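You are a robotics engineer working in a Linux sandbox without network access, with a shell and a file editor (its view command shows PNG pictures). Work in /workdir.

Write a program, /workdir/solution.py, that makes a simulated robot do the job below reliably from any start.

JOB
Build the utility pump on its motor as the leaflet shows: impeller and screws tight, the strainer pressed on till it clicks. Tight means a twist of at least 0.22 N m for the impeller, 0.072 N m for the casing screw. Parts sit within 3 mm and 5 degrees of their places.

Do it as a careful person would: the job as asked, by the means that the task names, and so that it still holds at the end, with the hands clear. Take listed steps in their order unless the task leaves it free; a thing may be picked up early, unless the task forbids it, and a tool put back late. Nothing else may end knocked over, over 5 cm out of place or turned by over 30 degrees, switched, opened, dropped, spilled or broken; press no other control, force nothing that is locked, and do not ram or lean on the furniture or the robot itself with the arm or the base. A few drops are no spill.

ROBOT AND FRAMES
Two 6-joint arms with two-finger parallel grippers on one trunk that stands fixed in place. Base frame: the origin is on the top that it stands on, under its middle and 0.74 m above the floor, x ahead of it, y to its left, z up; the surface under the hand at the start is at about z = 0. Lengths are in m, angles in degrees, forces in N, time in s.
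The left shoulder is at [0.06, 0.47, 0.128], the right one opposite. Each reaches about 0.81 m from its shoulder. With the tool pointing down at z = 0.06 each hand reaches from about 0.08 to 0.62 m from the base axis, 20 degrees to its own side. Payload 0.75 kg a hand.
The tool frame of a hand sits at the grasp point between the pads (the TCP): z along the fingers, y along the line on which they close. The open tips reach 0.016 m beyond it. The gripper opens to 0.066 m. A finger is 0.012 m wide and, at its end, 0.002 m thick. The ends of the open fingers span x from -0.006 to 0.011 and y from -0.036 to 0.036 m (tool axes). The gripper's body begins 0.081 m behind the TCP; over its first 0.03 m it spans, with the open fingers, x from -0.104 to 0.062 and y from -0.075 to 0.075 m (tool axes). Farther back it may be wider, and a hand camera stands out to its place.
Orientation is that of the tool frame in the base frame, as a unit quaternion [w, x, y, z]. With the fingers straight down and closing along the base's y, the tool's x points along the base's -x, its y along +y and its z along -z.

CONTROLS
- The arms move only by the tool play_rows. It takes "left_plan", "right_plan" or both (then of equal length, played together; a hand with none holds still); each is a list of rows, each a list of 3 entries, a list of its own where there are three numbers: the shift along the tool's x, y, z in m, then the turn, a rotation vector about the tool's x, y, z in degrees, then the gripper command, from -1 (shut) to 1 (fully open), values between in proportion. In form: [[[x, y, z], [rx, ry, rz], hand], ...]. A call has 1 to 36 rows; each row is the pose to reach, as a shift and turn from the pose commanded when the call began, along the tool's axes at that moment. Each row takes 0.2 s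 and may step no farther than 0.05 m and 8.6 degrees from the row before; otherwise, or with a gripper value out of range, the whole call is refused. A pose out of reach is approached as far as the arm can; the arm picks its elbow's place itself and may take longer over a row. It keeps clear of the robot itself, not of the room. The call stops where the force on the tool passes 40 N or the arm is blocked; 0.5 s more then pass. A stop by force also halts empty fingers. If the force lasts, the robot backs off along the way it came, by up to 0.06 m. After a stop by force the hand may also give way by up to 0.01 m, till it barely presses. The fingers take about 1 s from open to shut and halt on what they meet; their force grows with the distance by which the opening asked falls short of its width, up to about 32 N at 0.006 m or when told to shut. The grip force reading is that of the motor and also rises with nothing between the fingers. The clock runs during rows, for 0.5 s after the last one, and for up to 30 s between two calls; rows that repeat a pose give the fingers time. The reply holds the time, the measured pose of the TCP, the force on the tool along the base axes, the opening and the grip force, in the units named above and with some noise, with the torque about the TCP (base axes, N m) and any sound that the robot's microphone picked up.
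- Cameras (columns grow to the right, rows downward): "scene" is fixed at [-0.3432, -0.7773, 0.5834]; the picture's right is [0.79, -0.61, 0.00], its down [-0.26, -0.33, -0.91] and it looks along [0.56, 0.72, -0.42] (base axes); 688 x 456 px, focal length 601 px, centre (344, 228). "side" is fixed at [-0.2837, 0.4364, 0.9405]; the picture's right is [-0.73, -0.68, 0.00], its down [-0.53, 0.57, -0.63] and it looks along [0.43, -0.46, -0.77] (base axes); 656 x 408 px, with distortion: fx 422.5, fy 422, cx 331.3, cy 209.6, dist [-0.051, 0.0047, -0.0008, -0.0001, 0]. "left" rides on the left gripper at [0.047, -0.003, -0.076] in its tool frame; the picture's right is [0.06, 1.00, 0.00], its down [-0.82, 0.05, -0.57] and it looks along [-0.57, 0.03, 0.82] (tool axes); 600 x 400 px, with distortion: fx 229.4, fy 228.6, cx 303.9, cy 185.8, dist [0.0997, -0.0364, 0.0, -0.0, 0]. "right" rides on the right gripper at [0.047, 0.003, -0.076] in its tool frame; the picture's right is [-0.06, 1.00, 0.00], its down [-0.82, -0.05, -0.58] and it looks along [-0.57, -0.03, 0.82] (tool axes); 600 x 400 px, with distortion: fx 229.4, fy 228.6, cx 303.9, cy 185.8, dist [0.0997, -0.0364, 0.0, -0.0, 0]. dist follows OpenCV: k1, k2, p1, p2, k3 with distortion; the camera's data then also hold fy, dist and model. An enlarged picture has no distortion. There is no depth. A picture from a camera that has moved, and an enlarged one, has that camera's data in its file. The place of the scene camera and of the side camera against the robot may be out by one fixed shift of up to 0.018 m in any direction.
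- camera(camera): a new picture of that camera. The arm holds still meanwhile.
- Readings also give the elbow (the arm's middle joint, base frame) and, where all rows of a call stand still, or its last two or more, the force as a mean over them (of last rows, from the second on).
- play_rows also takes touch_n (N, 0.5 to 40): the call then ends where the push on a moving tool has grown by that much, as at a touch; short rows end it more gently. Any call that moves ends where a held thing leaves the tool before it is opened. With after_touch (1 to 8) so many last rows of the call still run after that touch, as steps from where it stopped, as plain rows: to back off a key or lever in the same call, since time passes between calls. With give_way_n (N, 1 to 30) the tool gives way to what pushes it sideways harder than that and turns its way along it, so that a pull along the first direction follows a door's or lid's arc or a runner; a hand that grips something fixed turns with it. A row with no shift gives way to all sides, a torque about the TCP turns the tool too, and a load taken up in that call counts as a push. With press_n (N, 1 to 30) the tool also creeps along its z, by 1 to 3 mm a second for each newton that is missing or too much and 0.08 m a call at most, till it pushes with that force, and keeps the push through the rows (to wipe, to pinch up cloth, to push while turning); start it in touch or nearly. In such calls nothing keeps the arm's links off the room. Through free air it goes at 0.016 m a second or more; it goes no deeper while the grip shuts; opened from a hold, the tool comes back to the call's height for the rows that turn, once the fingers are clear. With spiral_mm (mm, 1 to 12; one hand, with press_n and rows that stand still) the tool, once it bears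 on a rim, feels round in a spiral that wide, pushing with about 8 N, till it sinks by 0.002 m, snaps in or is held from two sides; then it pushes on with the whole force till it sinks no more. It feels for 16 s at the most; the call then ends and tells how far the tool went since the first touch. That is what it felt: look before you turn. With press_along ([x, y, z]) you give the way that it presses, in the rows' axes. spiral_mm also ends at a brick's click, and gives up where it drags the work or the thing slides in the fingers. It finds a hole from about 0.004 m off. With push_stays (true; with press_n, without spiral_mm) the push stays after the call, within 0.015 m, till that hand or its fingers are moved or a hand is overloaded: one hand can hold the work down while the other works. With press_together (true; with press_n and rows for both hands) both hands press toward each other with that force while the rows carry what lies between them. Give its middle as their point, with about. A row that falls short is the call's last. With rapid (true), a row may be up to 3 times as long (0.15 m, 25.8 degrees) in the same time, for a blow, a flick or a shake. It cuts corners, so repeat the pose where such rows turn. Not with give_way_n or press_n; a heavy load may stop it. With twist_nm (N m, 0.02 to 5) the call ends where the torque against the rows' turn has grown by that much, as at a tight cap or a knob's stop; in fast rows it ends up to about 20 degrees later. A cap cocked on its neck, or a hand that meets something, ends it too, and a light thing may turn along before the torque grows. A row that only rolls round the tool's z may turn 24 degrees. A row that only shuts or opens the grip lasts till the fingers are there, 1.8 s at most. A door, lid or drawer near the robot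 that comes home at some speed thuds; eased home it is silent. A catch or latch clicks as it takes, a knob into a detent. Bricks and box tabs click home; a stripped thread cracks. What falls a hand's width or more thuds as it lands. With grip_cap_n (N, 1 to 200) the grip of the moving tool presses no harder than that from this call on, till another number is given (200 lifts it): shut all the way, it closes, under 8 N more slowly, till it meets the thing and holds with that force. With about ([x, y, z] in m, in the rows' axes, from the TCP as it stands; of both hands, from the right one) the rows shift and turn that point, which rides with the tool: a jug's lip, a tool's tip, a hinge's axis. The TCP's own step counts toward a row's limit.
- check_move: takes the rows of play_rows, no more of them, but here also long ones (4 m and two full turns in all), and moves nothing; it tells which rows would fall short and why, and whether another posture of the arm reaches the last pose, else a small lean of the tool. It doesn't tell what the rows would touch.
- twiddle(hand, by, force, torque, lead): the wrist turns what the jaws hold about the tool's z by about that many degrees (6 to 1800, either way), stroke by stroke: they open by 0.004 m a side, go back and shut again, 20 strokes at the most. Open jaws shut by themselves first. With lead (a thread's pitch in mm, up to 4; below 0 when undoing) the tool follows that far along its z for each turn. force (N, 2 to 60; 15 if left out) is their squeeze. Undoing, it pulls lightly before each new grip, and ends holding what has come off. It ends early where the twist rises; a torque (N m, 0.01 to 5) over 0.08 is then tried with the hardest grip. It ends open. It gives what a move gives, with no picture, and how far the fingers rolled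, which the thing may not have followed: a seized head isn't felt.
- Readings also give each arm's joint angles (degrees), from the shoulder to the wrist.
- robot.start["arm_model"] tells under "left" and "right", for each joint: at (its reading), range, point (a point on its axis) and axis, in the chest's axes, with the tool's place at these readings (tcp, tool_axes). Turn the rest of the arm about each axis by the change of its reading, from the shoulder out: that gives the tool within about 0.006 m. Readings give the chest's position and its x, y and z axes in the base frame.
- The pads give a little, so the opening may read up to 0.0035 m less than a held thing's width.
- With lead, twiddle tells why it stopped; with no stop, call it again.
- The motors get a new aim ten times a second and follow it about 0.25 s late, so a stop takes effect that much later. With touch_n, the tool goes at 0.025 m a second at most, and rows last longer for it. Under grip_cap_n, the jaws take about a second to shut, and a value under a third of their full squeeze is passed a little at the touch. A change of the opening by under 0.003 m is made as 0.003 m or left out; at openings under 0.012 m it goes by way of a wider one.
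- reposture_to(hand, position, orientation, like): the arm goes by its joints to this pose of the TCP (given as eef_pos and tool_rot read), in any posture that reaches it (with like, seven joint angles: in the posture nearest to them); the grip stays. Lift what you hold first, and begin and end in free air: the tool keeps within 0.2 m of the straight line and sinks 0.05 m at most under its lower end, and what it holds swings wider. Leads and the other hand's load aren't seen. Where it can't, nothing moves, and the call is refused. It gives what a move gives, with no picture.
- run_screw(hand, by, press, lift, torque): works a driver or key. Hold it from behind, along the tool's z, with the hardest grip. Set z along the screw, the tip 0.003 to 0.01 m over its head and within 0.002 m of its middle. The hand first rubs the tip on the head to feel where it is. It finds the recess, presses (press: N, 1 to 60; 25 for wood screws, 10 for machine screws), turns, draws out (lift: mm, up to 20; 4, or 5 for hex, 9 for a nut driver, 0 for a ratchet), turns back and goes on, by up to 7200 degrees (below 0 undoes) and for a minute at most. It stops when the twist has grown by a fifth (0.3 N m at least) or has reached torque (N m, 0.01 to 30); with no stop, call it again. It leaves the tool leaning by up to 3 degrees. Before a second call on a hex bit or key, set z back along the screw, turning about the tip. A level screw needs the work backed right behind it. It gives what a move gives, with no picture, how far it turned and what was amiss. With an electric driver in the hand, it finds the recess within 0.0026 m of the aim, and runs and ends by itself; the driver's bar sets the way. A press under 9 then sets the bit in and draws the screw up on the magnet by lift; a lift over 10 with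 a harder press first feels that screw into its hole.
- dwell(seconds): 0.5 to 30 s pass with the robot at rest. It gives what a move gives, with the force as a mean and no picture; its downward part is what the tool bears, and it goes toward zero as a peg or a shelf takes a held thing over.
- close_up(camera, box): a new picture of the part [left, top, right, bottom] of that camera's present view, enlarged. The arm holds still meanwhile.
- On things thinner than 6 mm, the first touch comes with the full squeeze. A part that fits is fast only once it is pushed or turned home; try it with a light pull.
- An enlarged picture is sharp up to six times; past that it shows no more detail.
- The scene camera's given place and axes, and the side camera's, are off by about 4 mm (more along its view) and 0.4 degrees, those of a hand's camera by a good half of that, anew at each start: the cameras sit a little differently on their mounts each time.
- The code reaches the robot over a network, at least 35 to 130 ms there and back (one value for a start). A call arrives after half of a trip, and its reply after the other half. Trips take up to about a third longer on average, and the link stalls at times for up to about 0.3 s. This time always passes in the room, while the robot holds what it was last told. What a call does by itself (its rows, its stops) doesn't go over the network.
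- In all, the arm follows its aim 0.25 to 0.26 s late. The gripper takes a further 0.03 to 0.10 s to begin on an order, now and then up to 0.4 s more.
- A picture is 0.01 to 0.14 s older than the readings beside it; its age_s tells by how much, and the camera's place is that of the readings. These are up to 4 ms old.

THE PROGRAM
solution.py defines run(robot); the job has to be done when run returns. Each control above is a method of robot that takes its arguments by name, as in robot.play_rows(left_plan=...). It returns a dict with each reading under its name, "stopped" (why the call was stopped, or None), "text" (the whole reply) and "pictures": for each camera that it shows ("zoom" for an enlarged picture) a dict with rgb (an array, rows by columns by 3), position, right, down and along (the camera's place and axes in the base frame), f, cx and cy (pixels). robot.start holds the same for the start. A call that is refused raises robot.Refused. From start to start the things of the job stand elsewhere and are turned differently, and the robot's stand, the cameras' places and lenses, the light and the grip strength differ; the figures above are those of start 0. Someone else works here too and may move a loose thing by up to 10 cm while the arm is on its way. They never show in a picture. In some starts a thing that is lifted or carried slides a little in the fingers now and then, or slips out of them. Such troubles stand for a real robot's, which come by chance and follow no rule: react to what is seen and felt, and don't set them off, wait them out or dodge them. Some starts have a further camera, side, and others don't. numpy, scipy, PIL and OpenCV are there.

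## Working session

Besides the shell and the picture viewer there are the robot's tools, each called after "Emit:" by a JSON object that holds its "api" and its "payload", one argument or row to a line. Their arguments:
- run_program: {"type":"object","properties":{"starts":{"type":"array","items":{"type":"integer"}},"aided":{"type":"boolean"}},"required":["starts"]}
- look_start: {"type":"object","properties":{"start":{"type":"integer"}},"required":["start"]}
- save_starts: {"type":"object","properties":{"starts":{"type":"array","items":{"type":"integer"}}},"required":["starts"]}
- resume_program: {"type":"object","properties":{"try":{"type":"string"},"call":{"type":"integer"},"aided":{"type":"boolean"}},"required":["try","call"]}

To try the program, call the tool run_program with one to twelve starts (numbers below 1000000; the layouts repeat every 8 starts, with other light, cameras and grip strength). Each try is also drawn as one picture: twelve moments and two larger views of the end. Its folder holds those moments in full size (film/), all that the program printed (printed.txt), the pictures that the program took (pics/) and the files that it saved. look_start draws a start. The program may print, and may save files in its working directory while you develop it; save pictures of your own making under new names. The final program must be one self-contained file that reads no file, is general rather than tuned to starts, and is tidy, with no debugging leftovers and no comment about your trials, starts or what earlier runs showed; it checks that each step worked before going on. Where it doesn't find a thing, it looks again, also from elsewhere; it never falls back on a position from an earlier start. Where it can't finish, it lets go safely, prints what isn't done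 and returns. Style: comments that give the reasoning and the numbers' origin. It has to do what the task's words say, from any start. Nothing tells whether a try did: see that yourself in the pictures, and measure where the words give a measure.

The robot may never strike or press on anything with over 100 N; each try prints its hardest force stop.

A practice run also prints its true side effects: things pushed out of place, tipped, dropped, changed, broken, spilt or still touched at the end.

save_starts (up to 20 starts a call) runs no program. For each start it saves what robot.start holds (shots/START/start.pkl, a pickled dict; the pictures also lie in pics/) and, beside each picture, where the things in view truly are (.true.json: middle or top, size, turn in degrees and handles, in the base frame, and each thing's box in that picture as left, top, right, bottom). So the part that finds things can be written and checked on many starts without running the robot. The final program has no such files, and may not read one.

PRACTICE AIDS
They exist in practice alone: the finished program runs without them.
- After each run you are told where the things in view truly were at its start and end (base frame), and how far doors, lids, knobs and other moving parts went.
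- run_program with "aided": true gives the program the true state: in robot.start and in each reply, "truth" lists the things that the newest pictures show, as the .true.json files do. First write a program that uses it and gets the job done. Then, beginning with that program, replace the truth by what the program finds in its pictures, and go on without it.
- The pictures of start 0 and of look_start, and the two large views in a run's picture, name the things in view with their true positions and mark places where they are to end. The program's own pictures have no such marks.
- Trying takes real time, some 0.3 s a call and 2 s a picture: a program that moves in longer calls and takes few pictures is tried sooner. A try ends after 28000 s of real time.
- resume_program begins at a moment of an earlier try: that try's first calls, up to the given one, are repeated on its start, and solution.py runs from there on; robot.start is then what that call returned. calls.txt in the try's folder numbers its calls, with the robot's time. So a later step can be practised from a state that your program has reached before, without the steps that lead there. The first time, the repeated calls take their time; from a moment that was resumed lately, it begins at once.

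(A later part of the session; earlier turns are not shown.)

```bash
cd /workdir; ls -la . src dev; wc -l src/*.py dev/*.py
```

```text
.:
total 52
drwxr-xr-x  9 agent agent 4096 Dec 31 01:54 .
drwxr-xr-x 22 root  root  4096 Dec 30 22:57 ..
drwxr-xr-x  3 agent agent 4096 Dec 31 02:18 dev
drwxr-xr-x  2 agent agent 4096 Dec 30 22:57 pics
drwxr-xr-x 52 agent agent 4096 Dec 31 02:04 runs
drwxr-xr-x 26 agent agent 4096 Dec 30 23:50 shots
-rw-r--r--  1 agent agent 4204 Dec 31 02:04 solution.py
drwxr-xr-x  3 agent agent 4096 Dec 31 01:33 src
drwxr-xr-x  3 agent agent 4096 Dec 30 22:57 start0
drwxr-xr-x  2 agent agent 4096 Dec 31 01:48 v

dev:
total 392
drwxr-xr-x 3 agent agent   4096 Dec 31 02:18 .
drwxr-xr-x 9 agent agent   4096 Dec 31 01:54 ..
drwxr-xr-x 2 agent agent   4096 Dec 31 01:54 __pycache__
-rw-r--r-- 1 agent agent 108269 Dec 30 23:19 cal6.pkl
-rw-r--r-- 1 agent agent   6278 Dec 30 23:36 cams10.pkl
-rw-r--r-- 1 agent agent   1127 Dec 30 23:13 dbg.py
-rw-r--r-- 1 agent agent  10093 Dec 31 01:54 exp.py
-rw-r--r-- 1 agent agent   5467 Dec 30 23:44 geo.py
-rw-r--r-- 1 agent agent    617 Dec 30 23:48 kept.py
-rw-r--r-- 1 agent agent   2871 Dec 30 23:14 mot_places.pkl
-rw-r--r-- 1 agent agent  86121 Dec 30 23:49 obs12.pkl
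-rw-r--r-- 1 agent agent    963 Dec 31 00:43 sess.py
-rw-r--r-- 1 agent agent    633 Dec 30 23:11 sheet.py
-rw-r--r-- 1 agent agent    480 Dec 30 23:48 ss.py
-rw-r--r-- 1 agent agent    742 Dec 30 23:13 t1.py
-rw-r--r-- 1 agent agent   1371 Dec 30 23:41 t10.py
-rw-r--r-- 1 agent agent    840 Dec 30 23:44 t11.py
-rw-r--r-- 1 agent agent    775 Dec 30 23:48 t12.py
-rw-r--r-- 1 agent agent   1888 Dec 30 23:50 t13.py
-rw-r--r-- 1 agent agent    270 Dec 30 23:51 t14.py
-rw-r--r-- 1 agent agent   1539 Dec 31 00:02 t15.py
-rw-r--r-- 1 agent agent    776 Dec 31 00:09 t16.py
-rw-r--r-- 1 agent agent    459 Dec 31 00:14 t17.py
-rw-r--r-- 1 agent agent   1237 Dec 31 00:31 t18.py
-rw-r--r-- 1 agent agent   1336 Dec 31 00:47 t19.py
-rw-r--r-- 1 agent agent   1380 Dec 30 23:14 t2.py
-rw-r--r-- 1 agent agent   1563 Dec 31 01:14 t20.py
-rw-r--r-- 1 agent agent    971 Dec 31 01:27 t21.py
-rw-r--r-- 1 agent agent    457 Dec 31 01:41 t22.py
-rw-r--r-- 1 agent agent    584 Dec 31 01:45 t23.py
-rw-r--r-- 1 agent agent    342 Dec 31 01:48 t24.py
-rw-r--r-- 1 agent agent   2413 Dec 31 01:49 t25.py
-rw-r--r-- 1 agent agent   1461 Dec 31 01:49 t26.py
-rw-r--r-- 1 agent agent    291 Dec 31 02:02 t27.py
-rw-r--r-- 1 agent agent    581 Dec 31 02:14 t28.py
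-rw-r--r-- 1 agent agent   1229 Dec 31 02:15 t29.py
-rw-r--r-- 1 agent agent   1098 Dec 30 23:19 t3.py
-rw-r--r-- 1 agent agent    575 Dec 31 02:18 t30.py
-rw-r--r-- 1 agent agent   1797 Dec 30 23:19 t4.py
-rw-r--r-- 1 agent agent   1790 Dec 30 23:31 t5.py
-rw-r--r-- 1 agent agent   2004 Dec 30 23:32 t6.py
-rw-r--r-- 1 agent agent   1058 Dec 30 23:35 t7.py
-rw-r--r-- 1 agent agent   2353 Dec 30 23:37 t8.py
-rw-r--r-- 1 agent agent   1301 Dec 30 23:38 t9.py
-rw-r--r-- 1 agent agent    896 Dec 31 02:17 truths.py
-rw-r--r-- 1 agent agent   2488 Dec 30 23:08 x0.py
-rw-r--r-- 1 agent agent   3302 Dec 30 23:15 x1.py

src:
total 92
drwxr-xr-x 3 agent agent  4096 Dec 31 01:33 .
drwxr-xr-x 9 agent agent  4096 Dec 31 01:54 ..
drwxr-xr-x 2 agent agent  4096 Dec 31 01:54 __pycache__
-rw-r--r-- 1 agent agent  2186 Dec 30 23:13 a_geom.py
-rw-r--r-- 1 agent agent  2103 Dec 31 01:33 a_log.py
-rw-r--r-- 1 agent agent 15205 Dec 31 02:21 b_vision.py
-rw-r--r-- 1 agent agent 22826 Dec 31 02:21 c_arm.py
-rw-r--r-- 1 agent agent  8418 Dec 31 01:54 d_parts.py
-rw-r--r-- 1 agent agent  1106 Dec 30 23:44 e_find.py
-rw-r--r-- 1 agent agent 11182 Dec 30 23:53 f_cell.py
-rw-r--r-- 1 agent agent  1754 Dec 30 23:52 g_hands.py
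    81 src/a_geom.py
    35 src/a_log.py
   277 src/b_vision.py
   444 src/c_arm.py
   130 src/d_parts.py
    22 src/e_find.py
   201 src/f_cell.py
    34 src/g_hands.py
    22 dev/dbg.py
   141 dev/exp.py
    81 dev/geo.py
     9 dev/kept.py
    23 dev/sess.py
    12 dev/sheet.py
     7 dev/ss.py
    11 dev/t1.py
    22 dev/t10.py
    17 dev/t11.py
    14 dev/t12.py
    31 dev/t13.py
     5 dev/t14.py
    23 dev/t15.py
    15 dev/t16.py
     8 dev/t17.py
    19 dev/t18.py
    24 dev/t19.py
    30 dev/t2.py
    18 dev/t20.py
    14 dev/t21.py
     8 dev/t22.py
     9 dev/t23.py
     6 dev/t24.py
    32 dev/t25.py
    19 dev/t26.py
     7 dev/t27.py
    10 dev/t28.py
    21 dev/t29.py
    25 dev/t3.py
     9 dev/t30.py
    31 dev/t4.py
    32 dev/t5.py
    31 dev/t6.py
    19 dev/t7.py
    47 dev/t8.py
    28 dev/t9.py
    15 dev/truths.py
    50 dev/x0.py
    60 dev/x1.py
  2229 total
```

```bash
cd /workdir; cat src/a_*.py src/b_vision.py
```

```text
import cv2
import numpy as np
from scipy.spatial.transform import Rotation

MM = 0.001
UP = np.array([0.0, 0.0, 1.0])


# ---------------------------------------------------------------------------------------
# Poses are 4 x 4 matrices, lengths are in m and angles in degrees unless said otherwise.
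# ---------------------------------------------------------------------------------------

def pose(rotation=None, position=(0, 0, 0)):
    result = np.eye(4)
    if rotation is not None:
        result[:3, :3] = rotation
    result[:3, 3] = position
    return result


def shift(x=0.0, y=0.0, z=0.0):
    return pose(None, (x, y, z))


def spin(vector):
    """The rotation matrix of a rotation vector in radians."""
    return cv2.Rodrigues(np.asarray(vector, float))[0]


def spin_vector(rotation):
    return Rotation.from_matrix(rotation).as_rotvec()


def turn_z(degrees):
    return pose(spin(UP * np.radians(degrees)))


def inverse(frame):
    return pose(frame[:3, :3].T, -frame[:3, :3].T @ frame[:3, 3])


def carry(frame, points):
    return np.asarray(points) @ frame[:3, :3].T + frame[:3, 3]


def nudge(frame, step):
    """The frame shifted by step[:3] and turned by step[3:] (radians), in its own axes."""
    return frame @ pose(spin(step[3:]), step[:3])


def gap(frame, other):
    """The step with which nudge() takes frame to other."""
    between = inverse(frame) @ other
    return np.r_[between[:3, 3], spin_vector(between[:3, :3])]


def unit(vector):
    return vector / np.linalg.norm(vector, axis=-1, keepdims=True)


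def wrap(degrees, period=360.0):
    return (degrees + period / 2) % period - period / 2


def bearing(vector):
    return float(np.degrees(np.arctan2(vector[1], vector[0])))


def angle_between(a, b):
    return float(np.degrees(np.arctan2(np.linalg.norm(np.cross(a, b)), np.dot(a, b))))


def swing(a, b):
    """The smallest rotation that takes direction a to direction b."""
    axis = np.cross(a, b)
    return spin(axis / max(np.linalg.norm(axis), 1e-12) * np.radians(angle_between(a, b)))


def polar(radius, degrees, z=0.0):
    angle = np.radians(degrees)
    return np.array([radius * np.cos(angle), radius * np.sin(angle), z])
import os, sys, time, pickle, numpy as np, cv2
np.set_printoptions(precision=2, suppress=True, linewidth=220)
STATE = dict(n=0, robot=None, t0=time.time(), pics=0)
def log(*a):
    with open(STATE.get('file', 'log.txt'), 'a') as f: print('[%d %.0fs]' % (STATE['n'], STATE.get('t', 0)), *a, file=f)
def remarks(r):
    return [l for l in r['text'].split('\n') if l and not l.startswith(('left_', 'right_', 'chest', 't:', 'stops so far', 'left joints', 'right joints'))]
class Spy:
    """counts calls"""
    def __init__(s, robot):
        s.r = robot; s.start = robot.start; s.Refused = robot.Refused; s.truth = robot.start.get('truth'); STATE['robot'] = s
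    def __getattr__(s, k):
        f = getattr(s.r, k)
        def g(**kw):
            r = f(**kw); STATE['n'] += 1
            if 't' in r: STATE['t'] = r['t']
            if r.get('truth'): s.truth = r['truth']
            if k not in ('close_up', 'camera') and remarks(r) and remarks(r) != ['every row is in reach']: log(k, remarks(r))
            return r
        return g
def keep_picture(arm, picture):
    picture.number = STATE['n']
    os.makedirs('kept', exist_ok=True)
    pickle.dump(dict(hand=arm.name, joints=picture.joints, frame=picture.frame, mount=arm.mount, opening=arm.opening, f=picture.f, centre=picture.centre,
                     values=arm.calibration.values.copy(), png=cv2.imencode('.png', picture.rgb)[1], masked=np.packbits(picture.masked)), open('kept/%04d.pkl' % STATE['n'], 'wb'))
def show(picture, items, tag=''):
    from dbg import draw
    os.makedirs('seen', exist_ok=True)
    im = np.ascontiguousarray(draw(picture, items, flip=True))
    cv2.putText(im, '%s %s' % (getattr(picture, 'number', ''), tag), (5, 18), 0, 0.55, (255, 0, 255), 2)
    STATE['pics'] += 1
    cv2.imwrite('seen/%04d_%03d.jpg' % (getattr(picture, 'number', 0), STATE['pics']), im[..., ::-1], [1, 90])
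def keep_move(arm, piece):
    with open('moves.txt', 'a') as f:
        print(STATE['n'], arm.name, len(piece), *('%.3f' % v for v in np.degrees(np.r_[arm.aim, arm.joints])), '%.4f' % arm.opening, *arm.force, *arm.torque, file=f)
from a_geom import *  # BUILD-DROP
from a_log import log, remarks, keep_picture, keep_move, show  # BUILD-DROP


# ---------------------------------------------------------------------------------------
# Seeing: the outline of a part of known shape is laid over the edges in a picture.
# Edges, unlike colours, stay where they are when the light changes.
# ---------------------------------------------------------------------------------------

class Shape:
    """What a part looks like, in mm in its own frame (z up its axis).

    tubes   (x, y, inner radius, outer radius, bottom, top): solids that hide edges
    boxes   (x0, x1, y0, y1, z0, z1): likewise
    circles (x, y, z, radius) and lines (from, to): edges that show
    sides   (x, y, radius, bottom, top): round walls, whose outline moves with the eye
    """

    def __init__(self, tubes=(), boxes=(), circles=(), lines=(), sides=()):
        self.tubes = np.reshape(tubes, (-1, 6)) * MM
        self.boxes = np.reshape(boxes, (-1, 3, 2)) * MM
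        self.circles = np.reshape(circles, (-1, 4)) * MM
        self.lines = np.reshape(lines, (-1, 2, 3)) * MM
        self.sides = np.reshape(sides, (-1, 5)) * MM

    def __add__(self, other):
        both = Shape()
        for name, rows in vars(self).items():
            setattr(both, name, np.concatenate([rows, getattr(other, name)]))
        return both

    def hides(self, points, eye):
        """Which points are hidden from the eye. Solids shrink by 0.15 mm, or each would
        hide its own edges."""
        slack = 0.15 * MM
        ray = eye - points
        ray[np.abs(ray) < 1e-9] = 1e-9
        hidden = np.zeros(len(points), bool)
        flat = np.sum(ray[:, :2] ** 2, 1)
        for x, y, inner, outer, bottom, top in self.tubes:
            ends = (np.array([[bottom + slack], [top - slack]]) - points[:, 2]) / ray[:, 2]
            first, last = np.maximum(ends.min(0), 0), np.minimum(ends.max(0), 1)
            start = points[:, :2] - (x, y)
            nearest = np.clip(-np.sum(start * ray[:, :2], 1) / flat, first, last)
            out = [np.hypot(*(start + t[:, None] * ray[:, :2]).T) for t in (first, last, nearest)]
            hidden |= ((first < last) & (out[2] < outer - slack)
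                       & (np.maximum(out[0], out[1]) > inner + slack))
        for box in self.boxes:
            ends = ((box + (slack, -slack))[None] - points[:, :, None]) / ray[:, :, None]
            hidden |= np.maximum(ends.min(2).max(1), 0) < np.minimum(ends.max(2).min(1), 1)
        return hidden

    def edges(self, eye, spacing):
        """Points on the edges that the eye sees, with their directions and edge numbers."""
        points, ways = [], []
        for x, y, z, radius in self.circles:
            angle = np.linspace(0, 2 * np.pi, max(12, int(2 * np.pi * radius / spacing)), False)
            cos, sin = np.cos(angle), np.sin(angle)
            points.append(np.c_[x + radius * cos, y + radius * sin, z + 0 * cos])
            ways.append(np.c_[-sin, cos, 0 * cos])
        lines = list(self.lines)
        for x, y, radius, bottom, top in self.sides:
            toward = eye[:2] - (x, y)
            half = np.degrees(np.arccos(min(1, radius / max(np.linalg.norm(toward), 1e-9))))
            for side in (-half, half):
                foot = polar(radius, bearing(toward) + side) + (x, y, 0)
                lines.append((foot + bottom * UP, foot + top * UP))
        for start, end in lines:
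            count = max(1, int(np.linalg.norm(end - start) / spacing))
            points.append(start + np.outer((np.arange(count) + 0.5) / count, end - start))
            ways.append(np.tile(unit(end - start), (count, 1)))
        numbers = np.concatenate([np.full(len(p), i) for i, p in enumerate(points)])
        points, ways = np.concatenate(points), np.concatenate(ways)
        seen = ~self.hides(points, eye)
        return points[seen], ways[seen], numbers[seen]


class Picture:
    """An undistorted picture. `frame` is the camera's pose (x right, y down, z ahead)."""

    def __init__(self, data):
        self.rgb = np.asarray(data["rgb"])
        self.f, self.centre = data["f"], np.array([data["cx"], data["cy"]]) - 0.5
        axes = np.column_stack([data["right"], data["down"], data["along"]])
        self.frame = pose(Rotation.from_matrix(axes).as_matrix(), data["position"])
        self.size = np.array(self.rgb.shape[1::-1])
        self.masked = np.zeros(self.rgb.shape[:2], np.uint8)
        # On a log scale an edge between two blacks counts like one between two whites.
        self.tone = np.log(self.rgb.astype(np.float32) + 20)
        self._slopes = {}

    def pixel(self, points):
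        """Where points given in the camera's frame show."""
        return self.centre + self.f * points[..., :2] / np.maximum(points[..., 2:], 1e-6)

    def ray(self, pixels):
        flat = (np.asarray(pixels, float) - self.centre) / self.f
        return np.concatenate([flat, np.ones_like(flat[..., :1])], -1)

    def shows(self, pixels, border=3):
        inside = np.all((pixels > border) & (pixels < self.size - 1 - border), -1)
        column, row = np.clip(np.rint(pixels), 0, self.size - 1).astype(int).T
        return inside & (self.masked[row, column] == 0)

    def slopes(self, blur):
        """The tone's gradients along columns and rows, and the level that grain gives them."""
        if blur not in self._slopes:
            soft = cv2.GaussianBlur(self.tone, (0, 0), blur)
            along = [cv2.Scharr(soft, -1, *way, scale=1 / 32) for way in ((1, 0), (0, 1))]
            power = np.mean(along[0][::3, ::3] ** 2 + along[1][::3, ::3] ** 2, -1)
            grain = np.sqrt(np.median(np.append(power[self.masked[::3, ::3] == 0], 0)))
            self._slopes[blur] = (*along, float(grain) + 0.001 / blur)
        return self._slopes[blur]

    def edge_field(self, blur):
        """Per pixel, an edge's direction as a doubled angle, of length 1 where it is clear."""
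        dx, dy, grain = self.slopes(blur)
        xx, yy, xy = np.mean(dx * dx, -1), np.mean(dy * dy, -1), np.mean(dx * dy, -1)
        field = np.dstack([xx - yy, 2 * xy]) / (xx + yy + (3 * grain) ** 2)[..., None]
        field[self.masked > 0] = 0
        return field

    def overhead(self, scale, low, high):
        """The bench between two corners as the same eye would see it looking straight down."""
        eye = self.frame[:3, 3]
        columns, rows = ((np.array(high) - low) / scale).astype(int)
        axes = np.diag([1.0, -1.0, -1.0])
        f, cx, cy = eye[2] / scale, (eye[0] - low[0]) / scale, (high[1] - eye[1]) / scale
        own = np.array([[self.f, 0, self.centre[0]], [0, self.f, self.centre[1]], [0, 0, 1]])
        back = own @ self.frame[:3, :3].T @ axes @ np.array([[1, 0, 0.5 - cx], [0, 1, 0.5 - cy], [0, 0, f]])
        flags = cv2.INTER_LINEAR | cv2.WARP_INVERSE_MAP
        rgb = cv2.warpPerspective(self.rgb, back, (columns, rows), flags=flags, borderMode=cv2.BORDER_REPLICATE)
        result = Picture(dict(rgb=rgb, f=f, cx=cx, cy=cy, position=eye, right=axes[0], down=axes[1], along=axes[2]))
        result.masked = cv2.warpPerspective(self.masked, back, (columns, rows), flags=flags, borderValue=1)
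        result.masked[np.tensordot(back[2, :2], np.indices((rows, columns))[::-1], 1) + back[2, 2] <= 0] = 1
        return result

    def colour(self, place, points):
        """The median log colour at points of a frame (given in the camera's), or None."""
        pixels = self.pixel(carry(place, points))
        columns, rows = np.rint(pixels[self.shows(pixels)]).astype(int).T
        return np.median(self.tone[rows, columns], 0) if len(rows) > len(points) / 4 else None

    def outline(self, shape, place, step, screens=(), anywhere=False):
        """The edges of a shape at `place` (in the camera's frame), `step` pixels apart, but
        for those behind screens, which are (shape, place) pairs."""
        distance = max(np.linalg.norm(place[:3, 3]), 0.08)
        points, ways, numbers = shape.edges(inverse(place)[:3, 3], step * distance / self.f)
        here = carry(place, points)
        pixels = self.pixel(here)
        along = self.pixel(here + 1e-5 * ways @ place[:3, :3].T) - pixels
        keep = (here[:, 2] > 0.02) & (anywhere | self.shows(pixels)) & (np.linalg.norm(along, axis=1) > 1e-9)
        for screen, at in screens:
            keep &= ~screen.hides(carry(inverse(at), here), inverse(at)[:3, 3])
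        normals = unit(along[keep])[:, ::-1] * (1, -1)
        return points[keep], pixels[keep], normals, numbers[keep]

    def across(self, pixels, normals, reach, blur):
        """For each outline point, how far along its normal the likeliest edge lies, and
        how clear that is (0 to 1)."""
        dx, dy, grain = self.slopes(blur)
        steps = np.arange(-np.ceil(reach) - 1, np.ceil(reach) + 1.1, 0.5, dtype=np.float32)
        grid = (pixels[:, None] + steps[:, None] * normals[:, None]).astype(np.float32)
        gx, gy = (cv2.remap(d, grid[..., 0], grid[..., 1], cv2.INTER_CUBIC) for d in (dx, dy))
        nx, ny = normals[:, 0, None, None], normals[:, 1, None, None]
        power = np.mean((gx * nx + gy * ny) ** 2, -1)
        skew = np.mean((gx * ny - gy * nx) ** 2, -1)
        clear = (power / (power + 6 * skew + (3 * grain) ** 2))[:, 1:-1]
        before, at, after = (np.sqrt(power[:, i:len(steps) - 2 + i]) for i in range(3))
        merit = ((at >= before) & (at > after)) * clear * at ** 0.3
        best = np.argmax(merit * np.exp(-(steps[1:-1] / reach) ** 2), 1)
        pick = np.arange(len(pixels)), best
        bend = np.maximum(2 * at[pick] - before[pick] - after[pick], 1e-9)
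        offsets = steps[1:-1][best] + np.clip(0.25 * (after[pick] - before[pick]) / bend, -0.5, 0.5)
        return offsets, clear[pick] * (merit[pick] > 0)


class Fit:
    """A shape's place, the share of its outline that lies on edges, and how many points."""

    def __init__(self, place, score, count, weight=None):
        self.place, self.score, self.count, self.weight = place, score, count, weight

    def merit(self):
        """A fit doesn't get better by hiding part of its outline."""
        return self.score * np.sqrt(self.count)


def fit(picture, shape, place, spread, screens=(), reaches=(10, 7, 5, 3, 2, 1.5, 1.5)):
    """Draws a shape's outline onto the nearest edges by Gauss-Newton steps.

    spread: how far the shape may be from the given place, along and about its own axes
    (m, degrees); it holds what the picture leaves open, such as a ring's turn.
    """
    expected = place
    stiffness = np.diag(1 / np.r_[spread[:3], np.radians(spread[3:])] ** 2)
    score, count, weight = 0.0, 0, stiffness
    for reach in reaches:
        points, pixels, normals, _ = picture.outline(shape, place, 3, screens)
        count = len(points)
        if count < 8:
            return Fit(place, 0.0, count, stiffness)
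        offsets, clear = picture.across(pixels, normals, reach, 1.0 if reach < 5 else 1.6)
        targets = np.sum(pixels * normals, 1) + offsets
        for _ in range(3):
            here = carry(place, points)
            misses = targets - np.sum(picture.pixel(here) * normals, 1)
            push = np.c_[normals, -np.sum(normals * here[:, :2], 1) / here[:, 2]]
            push = push * (picture.f / here[:, 2:]) @ place[:3, :3]
            rows = np.c_[push, np.cross(points, push)]
            # Neighbouring points err together, so each counts as good to 1.5 px only.
            trust = clear * np.maximum(0, 1 - (misses / reach) ** 2) ** 2 / max(1.5, reach / 2) ** 2
            weight = rows.T @ (rows * trust[:, None]) + stiffness
            pull = rows.T @ (trust * misses) + stiffness @ gap(place, expected)
            place = nudge(place, np.linalg.solve(weight, pull))
        score = float(np.mean(clear * np.exp(-(misses / 1.0) ** 2)))
    return Fit(place, score, count, weight)


def slide_search(picture, shape, guesses, reach, screens=(), keep=4, blur=1.6):
    """Slides the outline of each guessed place over the picture by up to `reach` (m). Gives
    the best matches as (share of the outline on edges, the guess, the ray to its origin)."""
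    depth = np.linalg.norm(guesses[0][:3, 3])
    span = int(min(reach * picture.f / depth, picture.size.max()) / 2) + 1
    field = cv2.GaussianBlur(picture.edge_field(blur), (0, 0), 1.2)[::2, ::2]
    height, width = field.shape[:2]
    found = []
    for place in guesses:
        _, pixels, normals, _ = picture.outline(shape, place, 3, screens, anywhere=reach > 1)
        if len(pixels) < 8:
            continue
        cells = np.rint(pixels / 2).astype(int)
        low, size = cells.min(0), np.ptp(cells, axis=0) + 1
        stencil = np.zeros((*size[::-1], 2), np.float32)
        np.add.at(stencil, tuple((cells - low).T[::-1]),
                  np.c_[normals[:, 0] ** 2 - normals[:, 1] ** 2, 2 * normals.prod(1)])
        padded = np.pad(field, ((size[1], size[1]), (size[0], size[0]), (0, 0)))
        first = np.maximum(low - span, -size) if reach < 1 else -size
        last = np.minimum(low + span, (width, height)) if reach < 1 else np.array([width, height])
        window = padded[first[1] + size[1]:last[1] + 2 * size[1], first[0] + size[0]:last[0] + 2 * size[0]]
        match = cv2.matchTemplate(window, stencil, cv2.TM_CCORR) / (len(pixels) + 10)
        for _ in range(2 if len(guesses) > 1 else keep):
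            _, value, _, at = cv2.minMaxLoc(match)
            found.append((value, place, picture.ray(picture.pixel(place[:3, 3]) + 2 * (at + first - low))))
            cv2.circle(match, at, 3 if reach < 1 else int(size.min() / 3) + 2, -1.0, -1)
    found.sort(key=lambda entry: -entry[0])
    return found[:keep]


def spot(picture, shape, guesses, reach, spread, screens=(), level=True, keep=4):
    """The best fit of a shape within `reach` of several guessed places (in the camera's frame).

    With `level`, a match that lies to one side stays at the height of its guess.
    """
    best = Fit(guesses[0], 0.0, 0)
    for _, place, ray in slide_search(picture, shape, guesses, reach, screens, keep, 2.0):
        axis = place[:3, 2] if level else unit(place[:3, 3])
        moved = pose(place[:3, :3], ray * (place[:3, 3] @ axis) / (ray @ axis))
        best = max(best, fit(picture, shape, moved, spread, screens), key=Fit.merit)
    return best


def nearer_and_farther(place, share, steps):
    """A place in a camera's frame, at several distances along the same line of sight."""
    return [pose(place[:3, :3], place[:3, 3] * scale) for scale in np.linspace(1 - share, 1 + share, steps)]


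def best_turn(picture, shape, place, screens=()):
    """Turns a shape about its axis to where most of its outline lies on edges."""
    field = cv2.GaussianBlur(picture.edge_field(1.2), (0, 0), 1.5)
    sums = []
    for turn in range(0, 360, 2):
        _, pixels, normals, _ = picture.outline(shape, place @ turn_z(turn), 3, screens)
        columns, rows = np.rint(pixels).astype(int).T
        doubled = np.c_[normals[:, 0] ** 2 - normals[:, 1] ** 2, 2 * normals.prod(1)]
        sums.append(np.sum(field[rows, columns] * doubled) / (len(pixels) + 20))
    return place @ turn_z(2 * np.argmax(sums))
```

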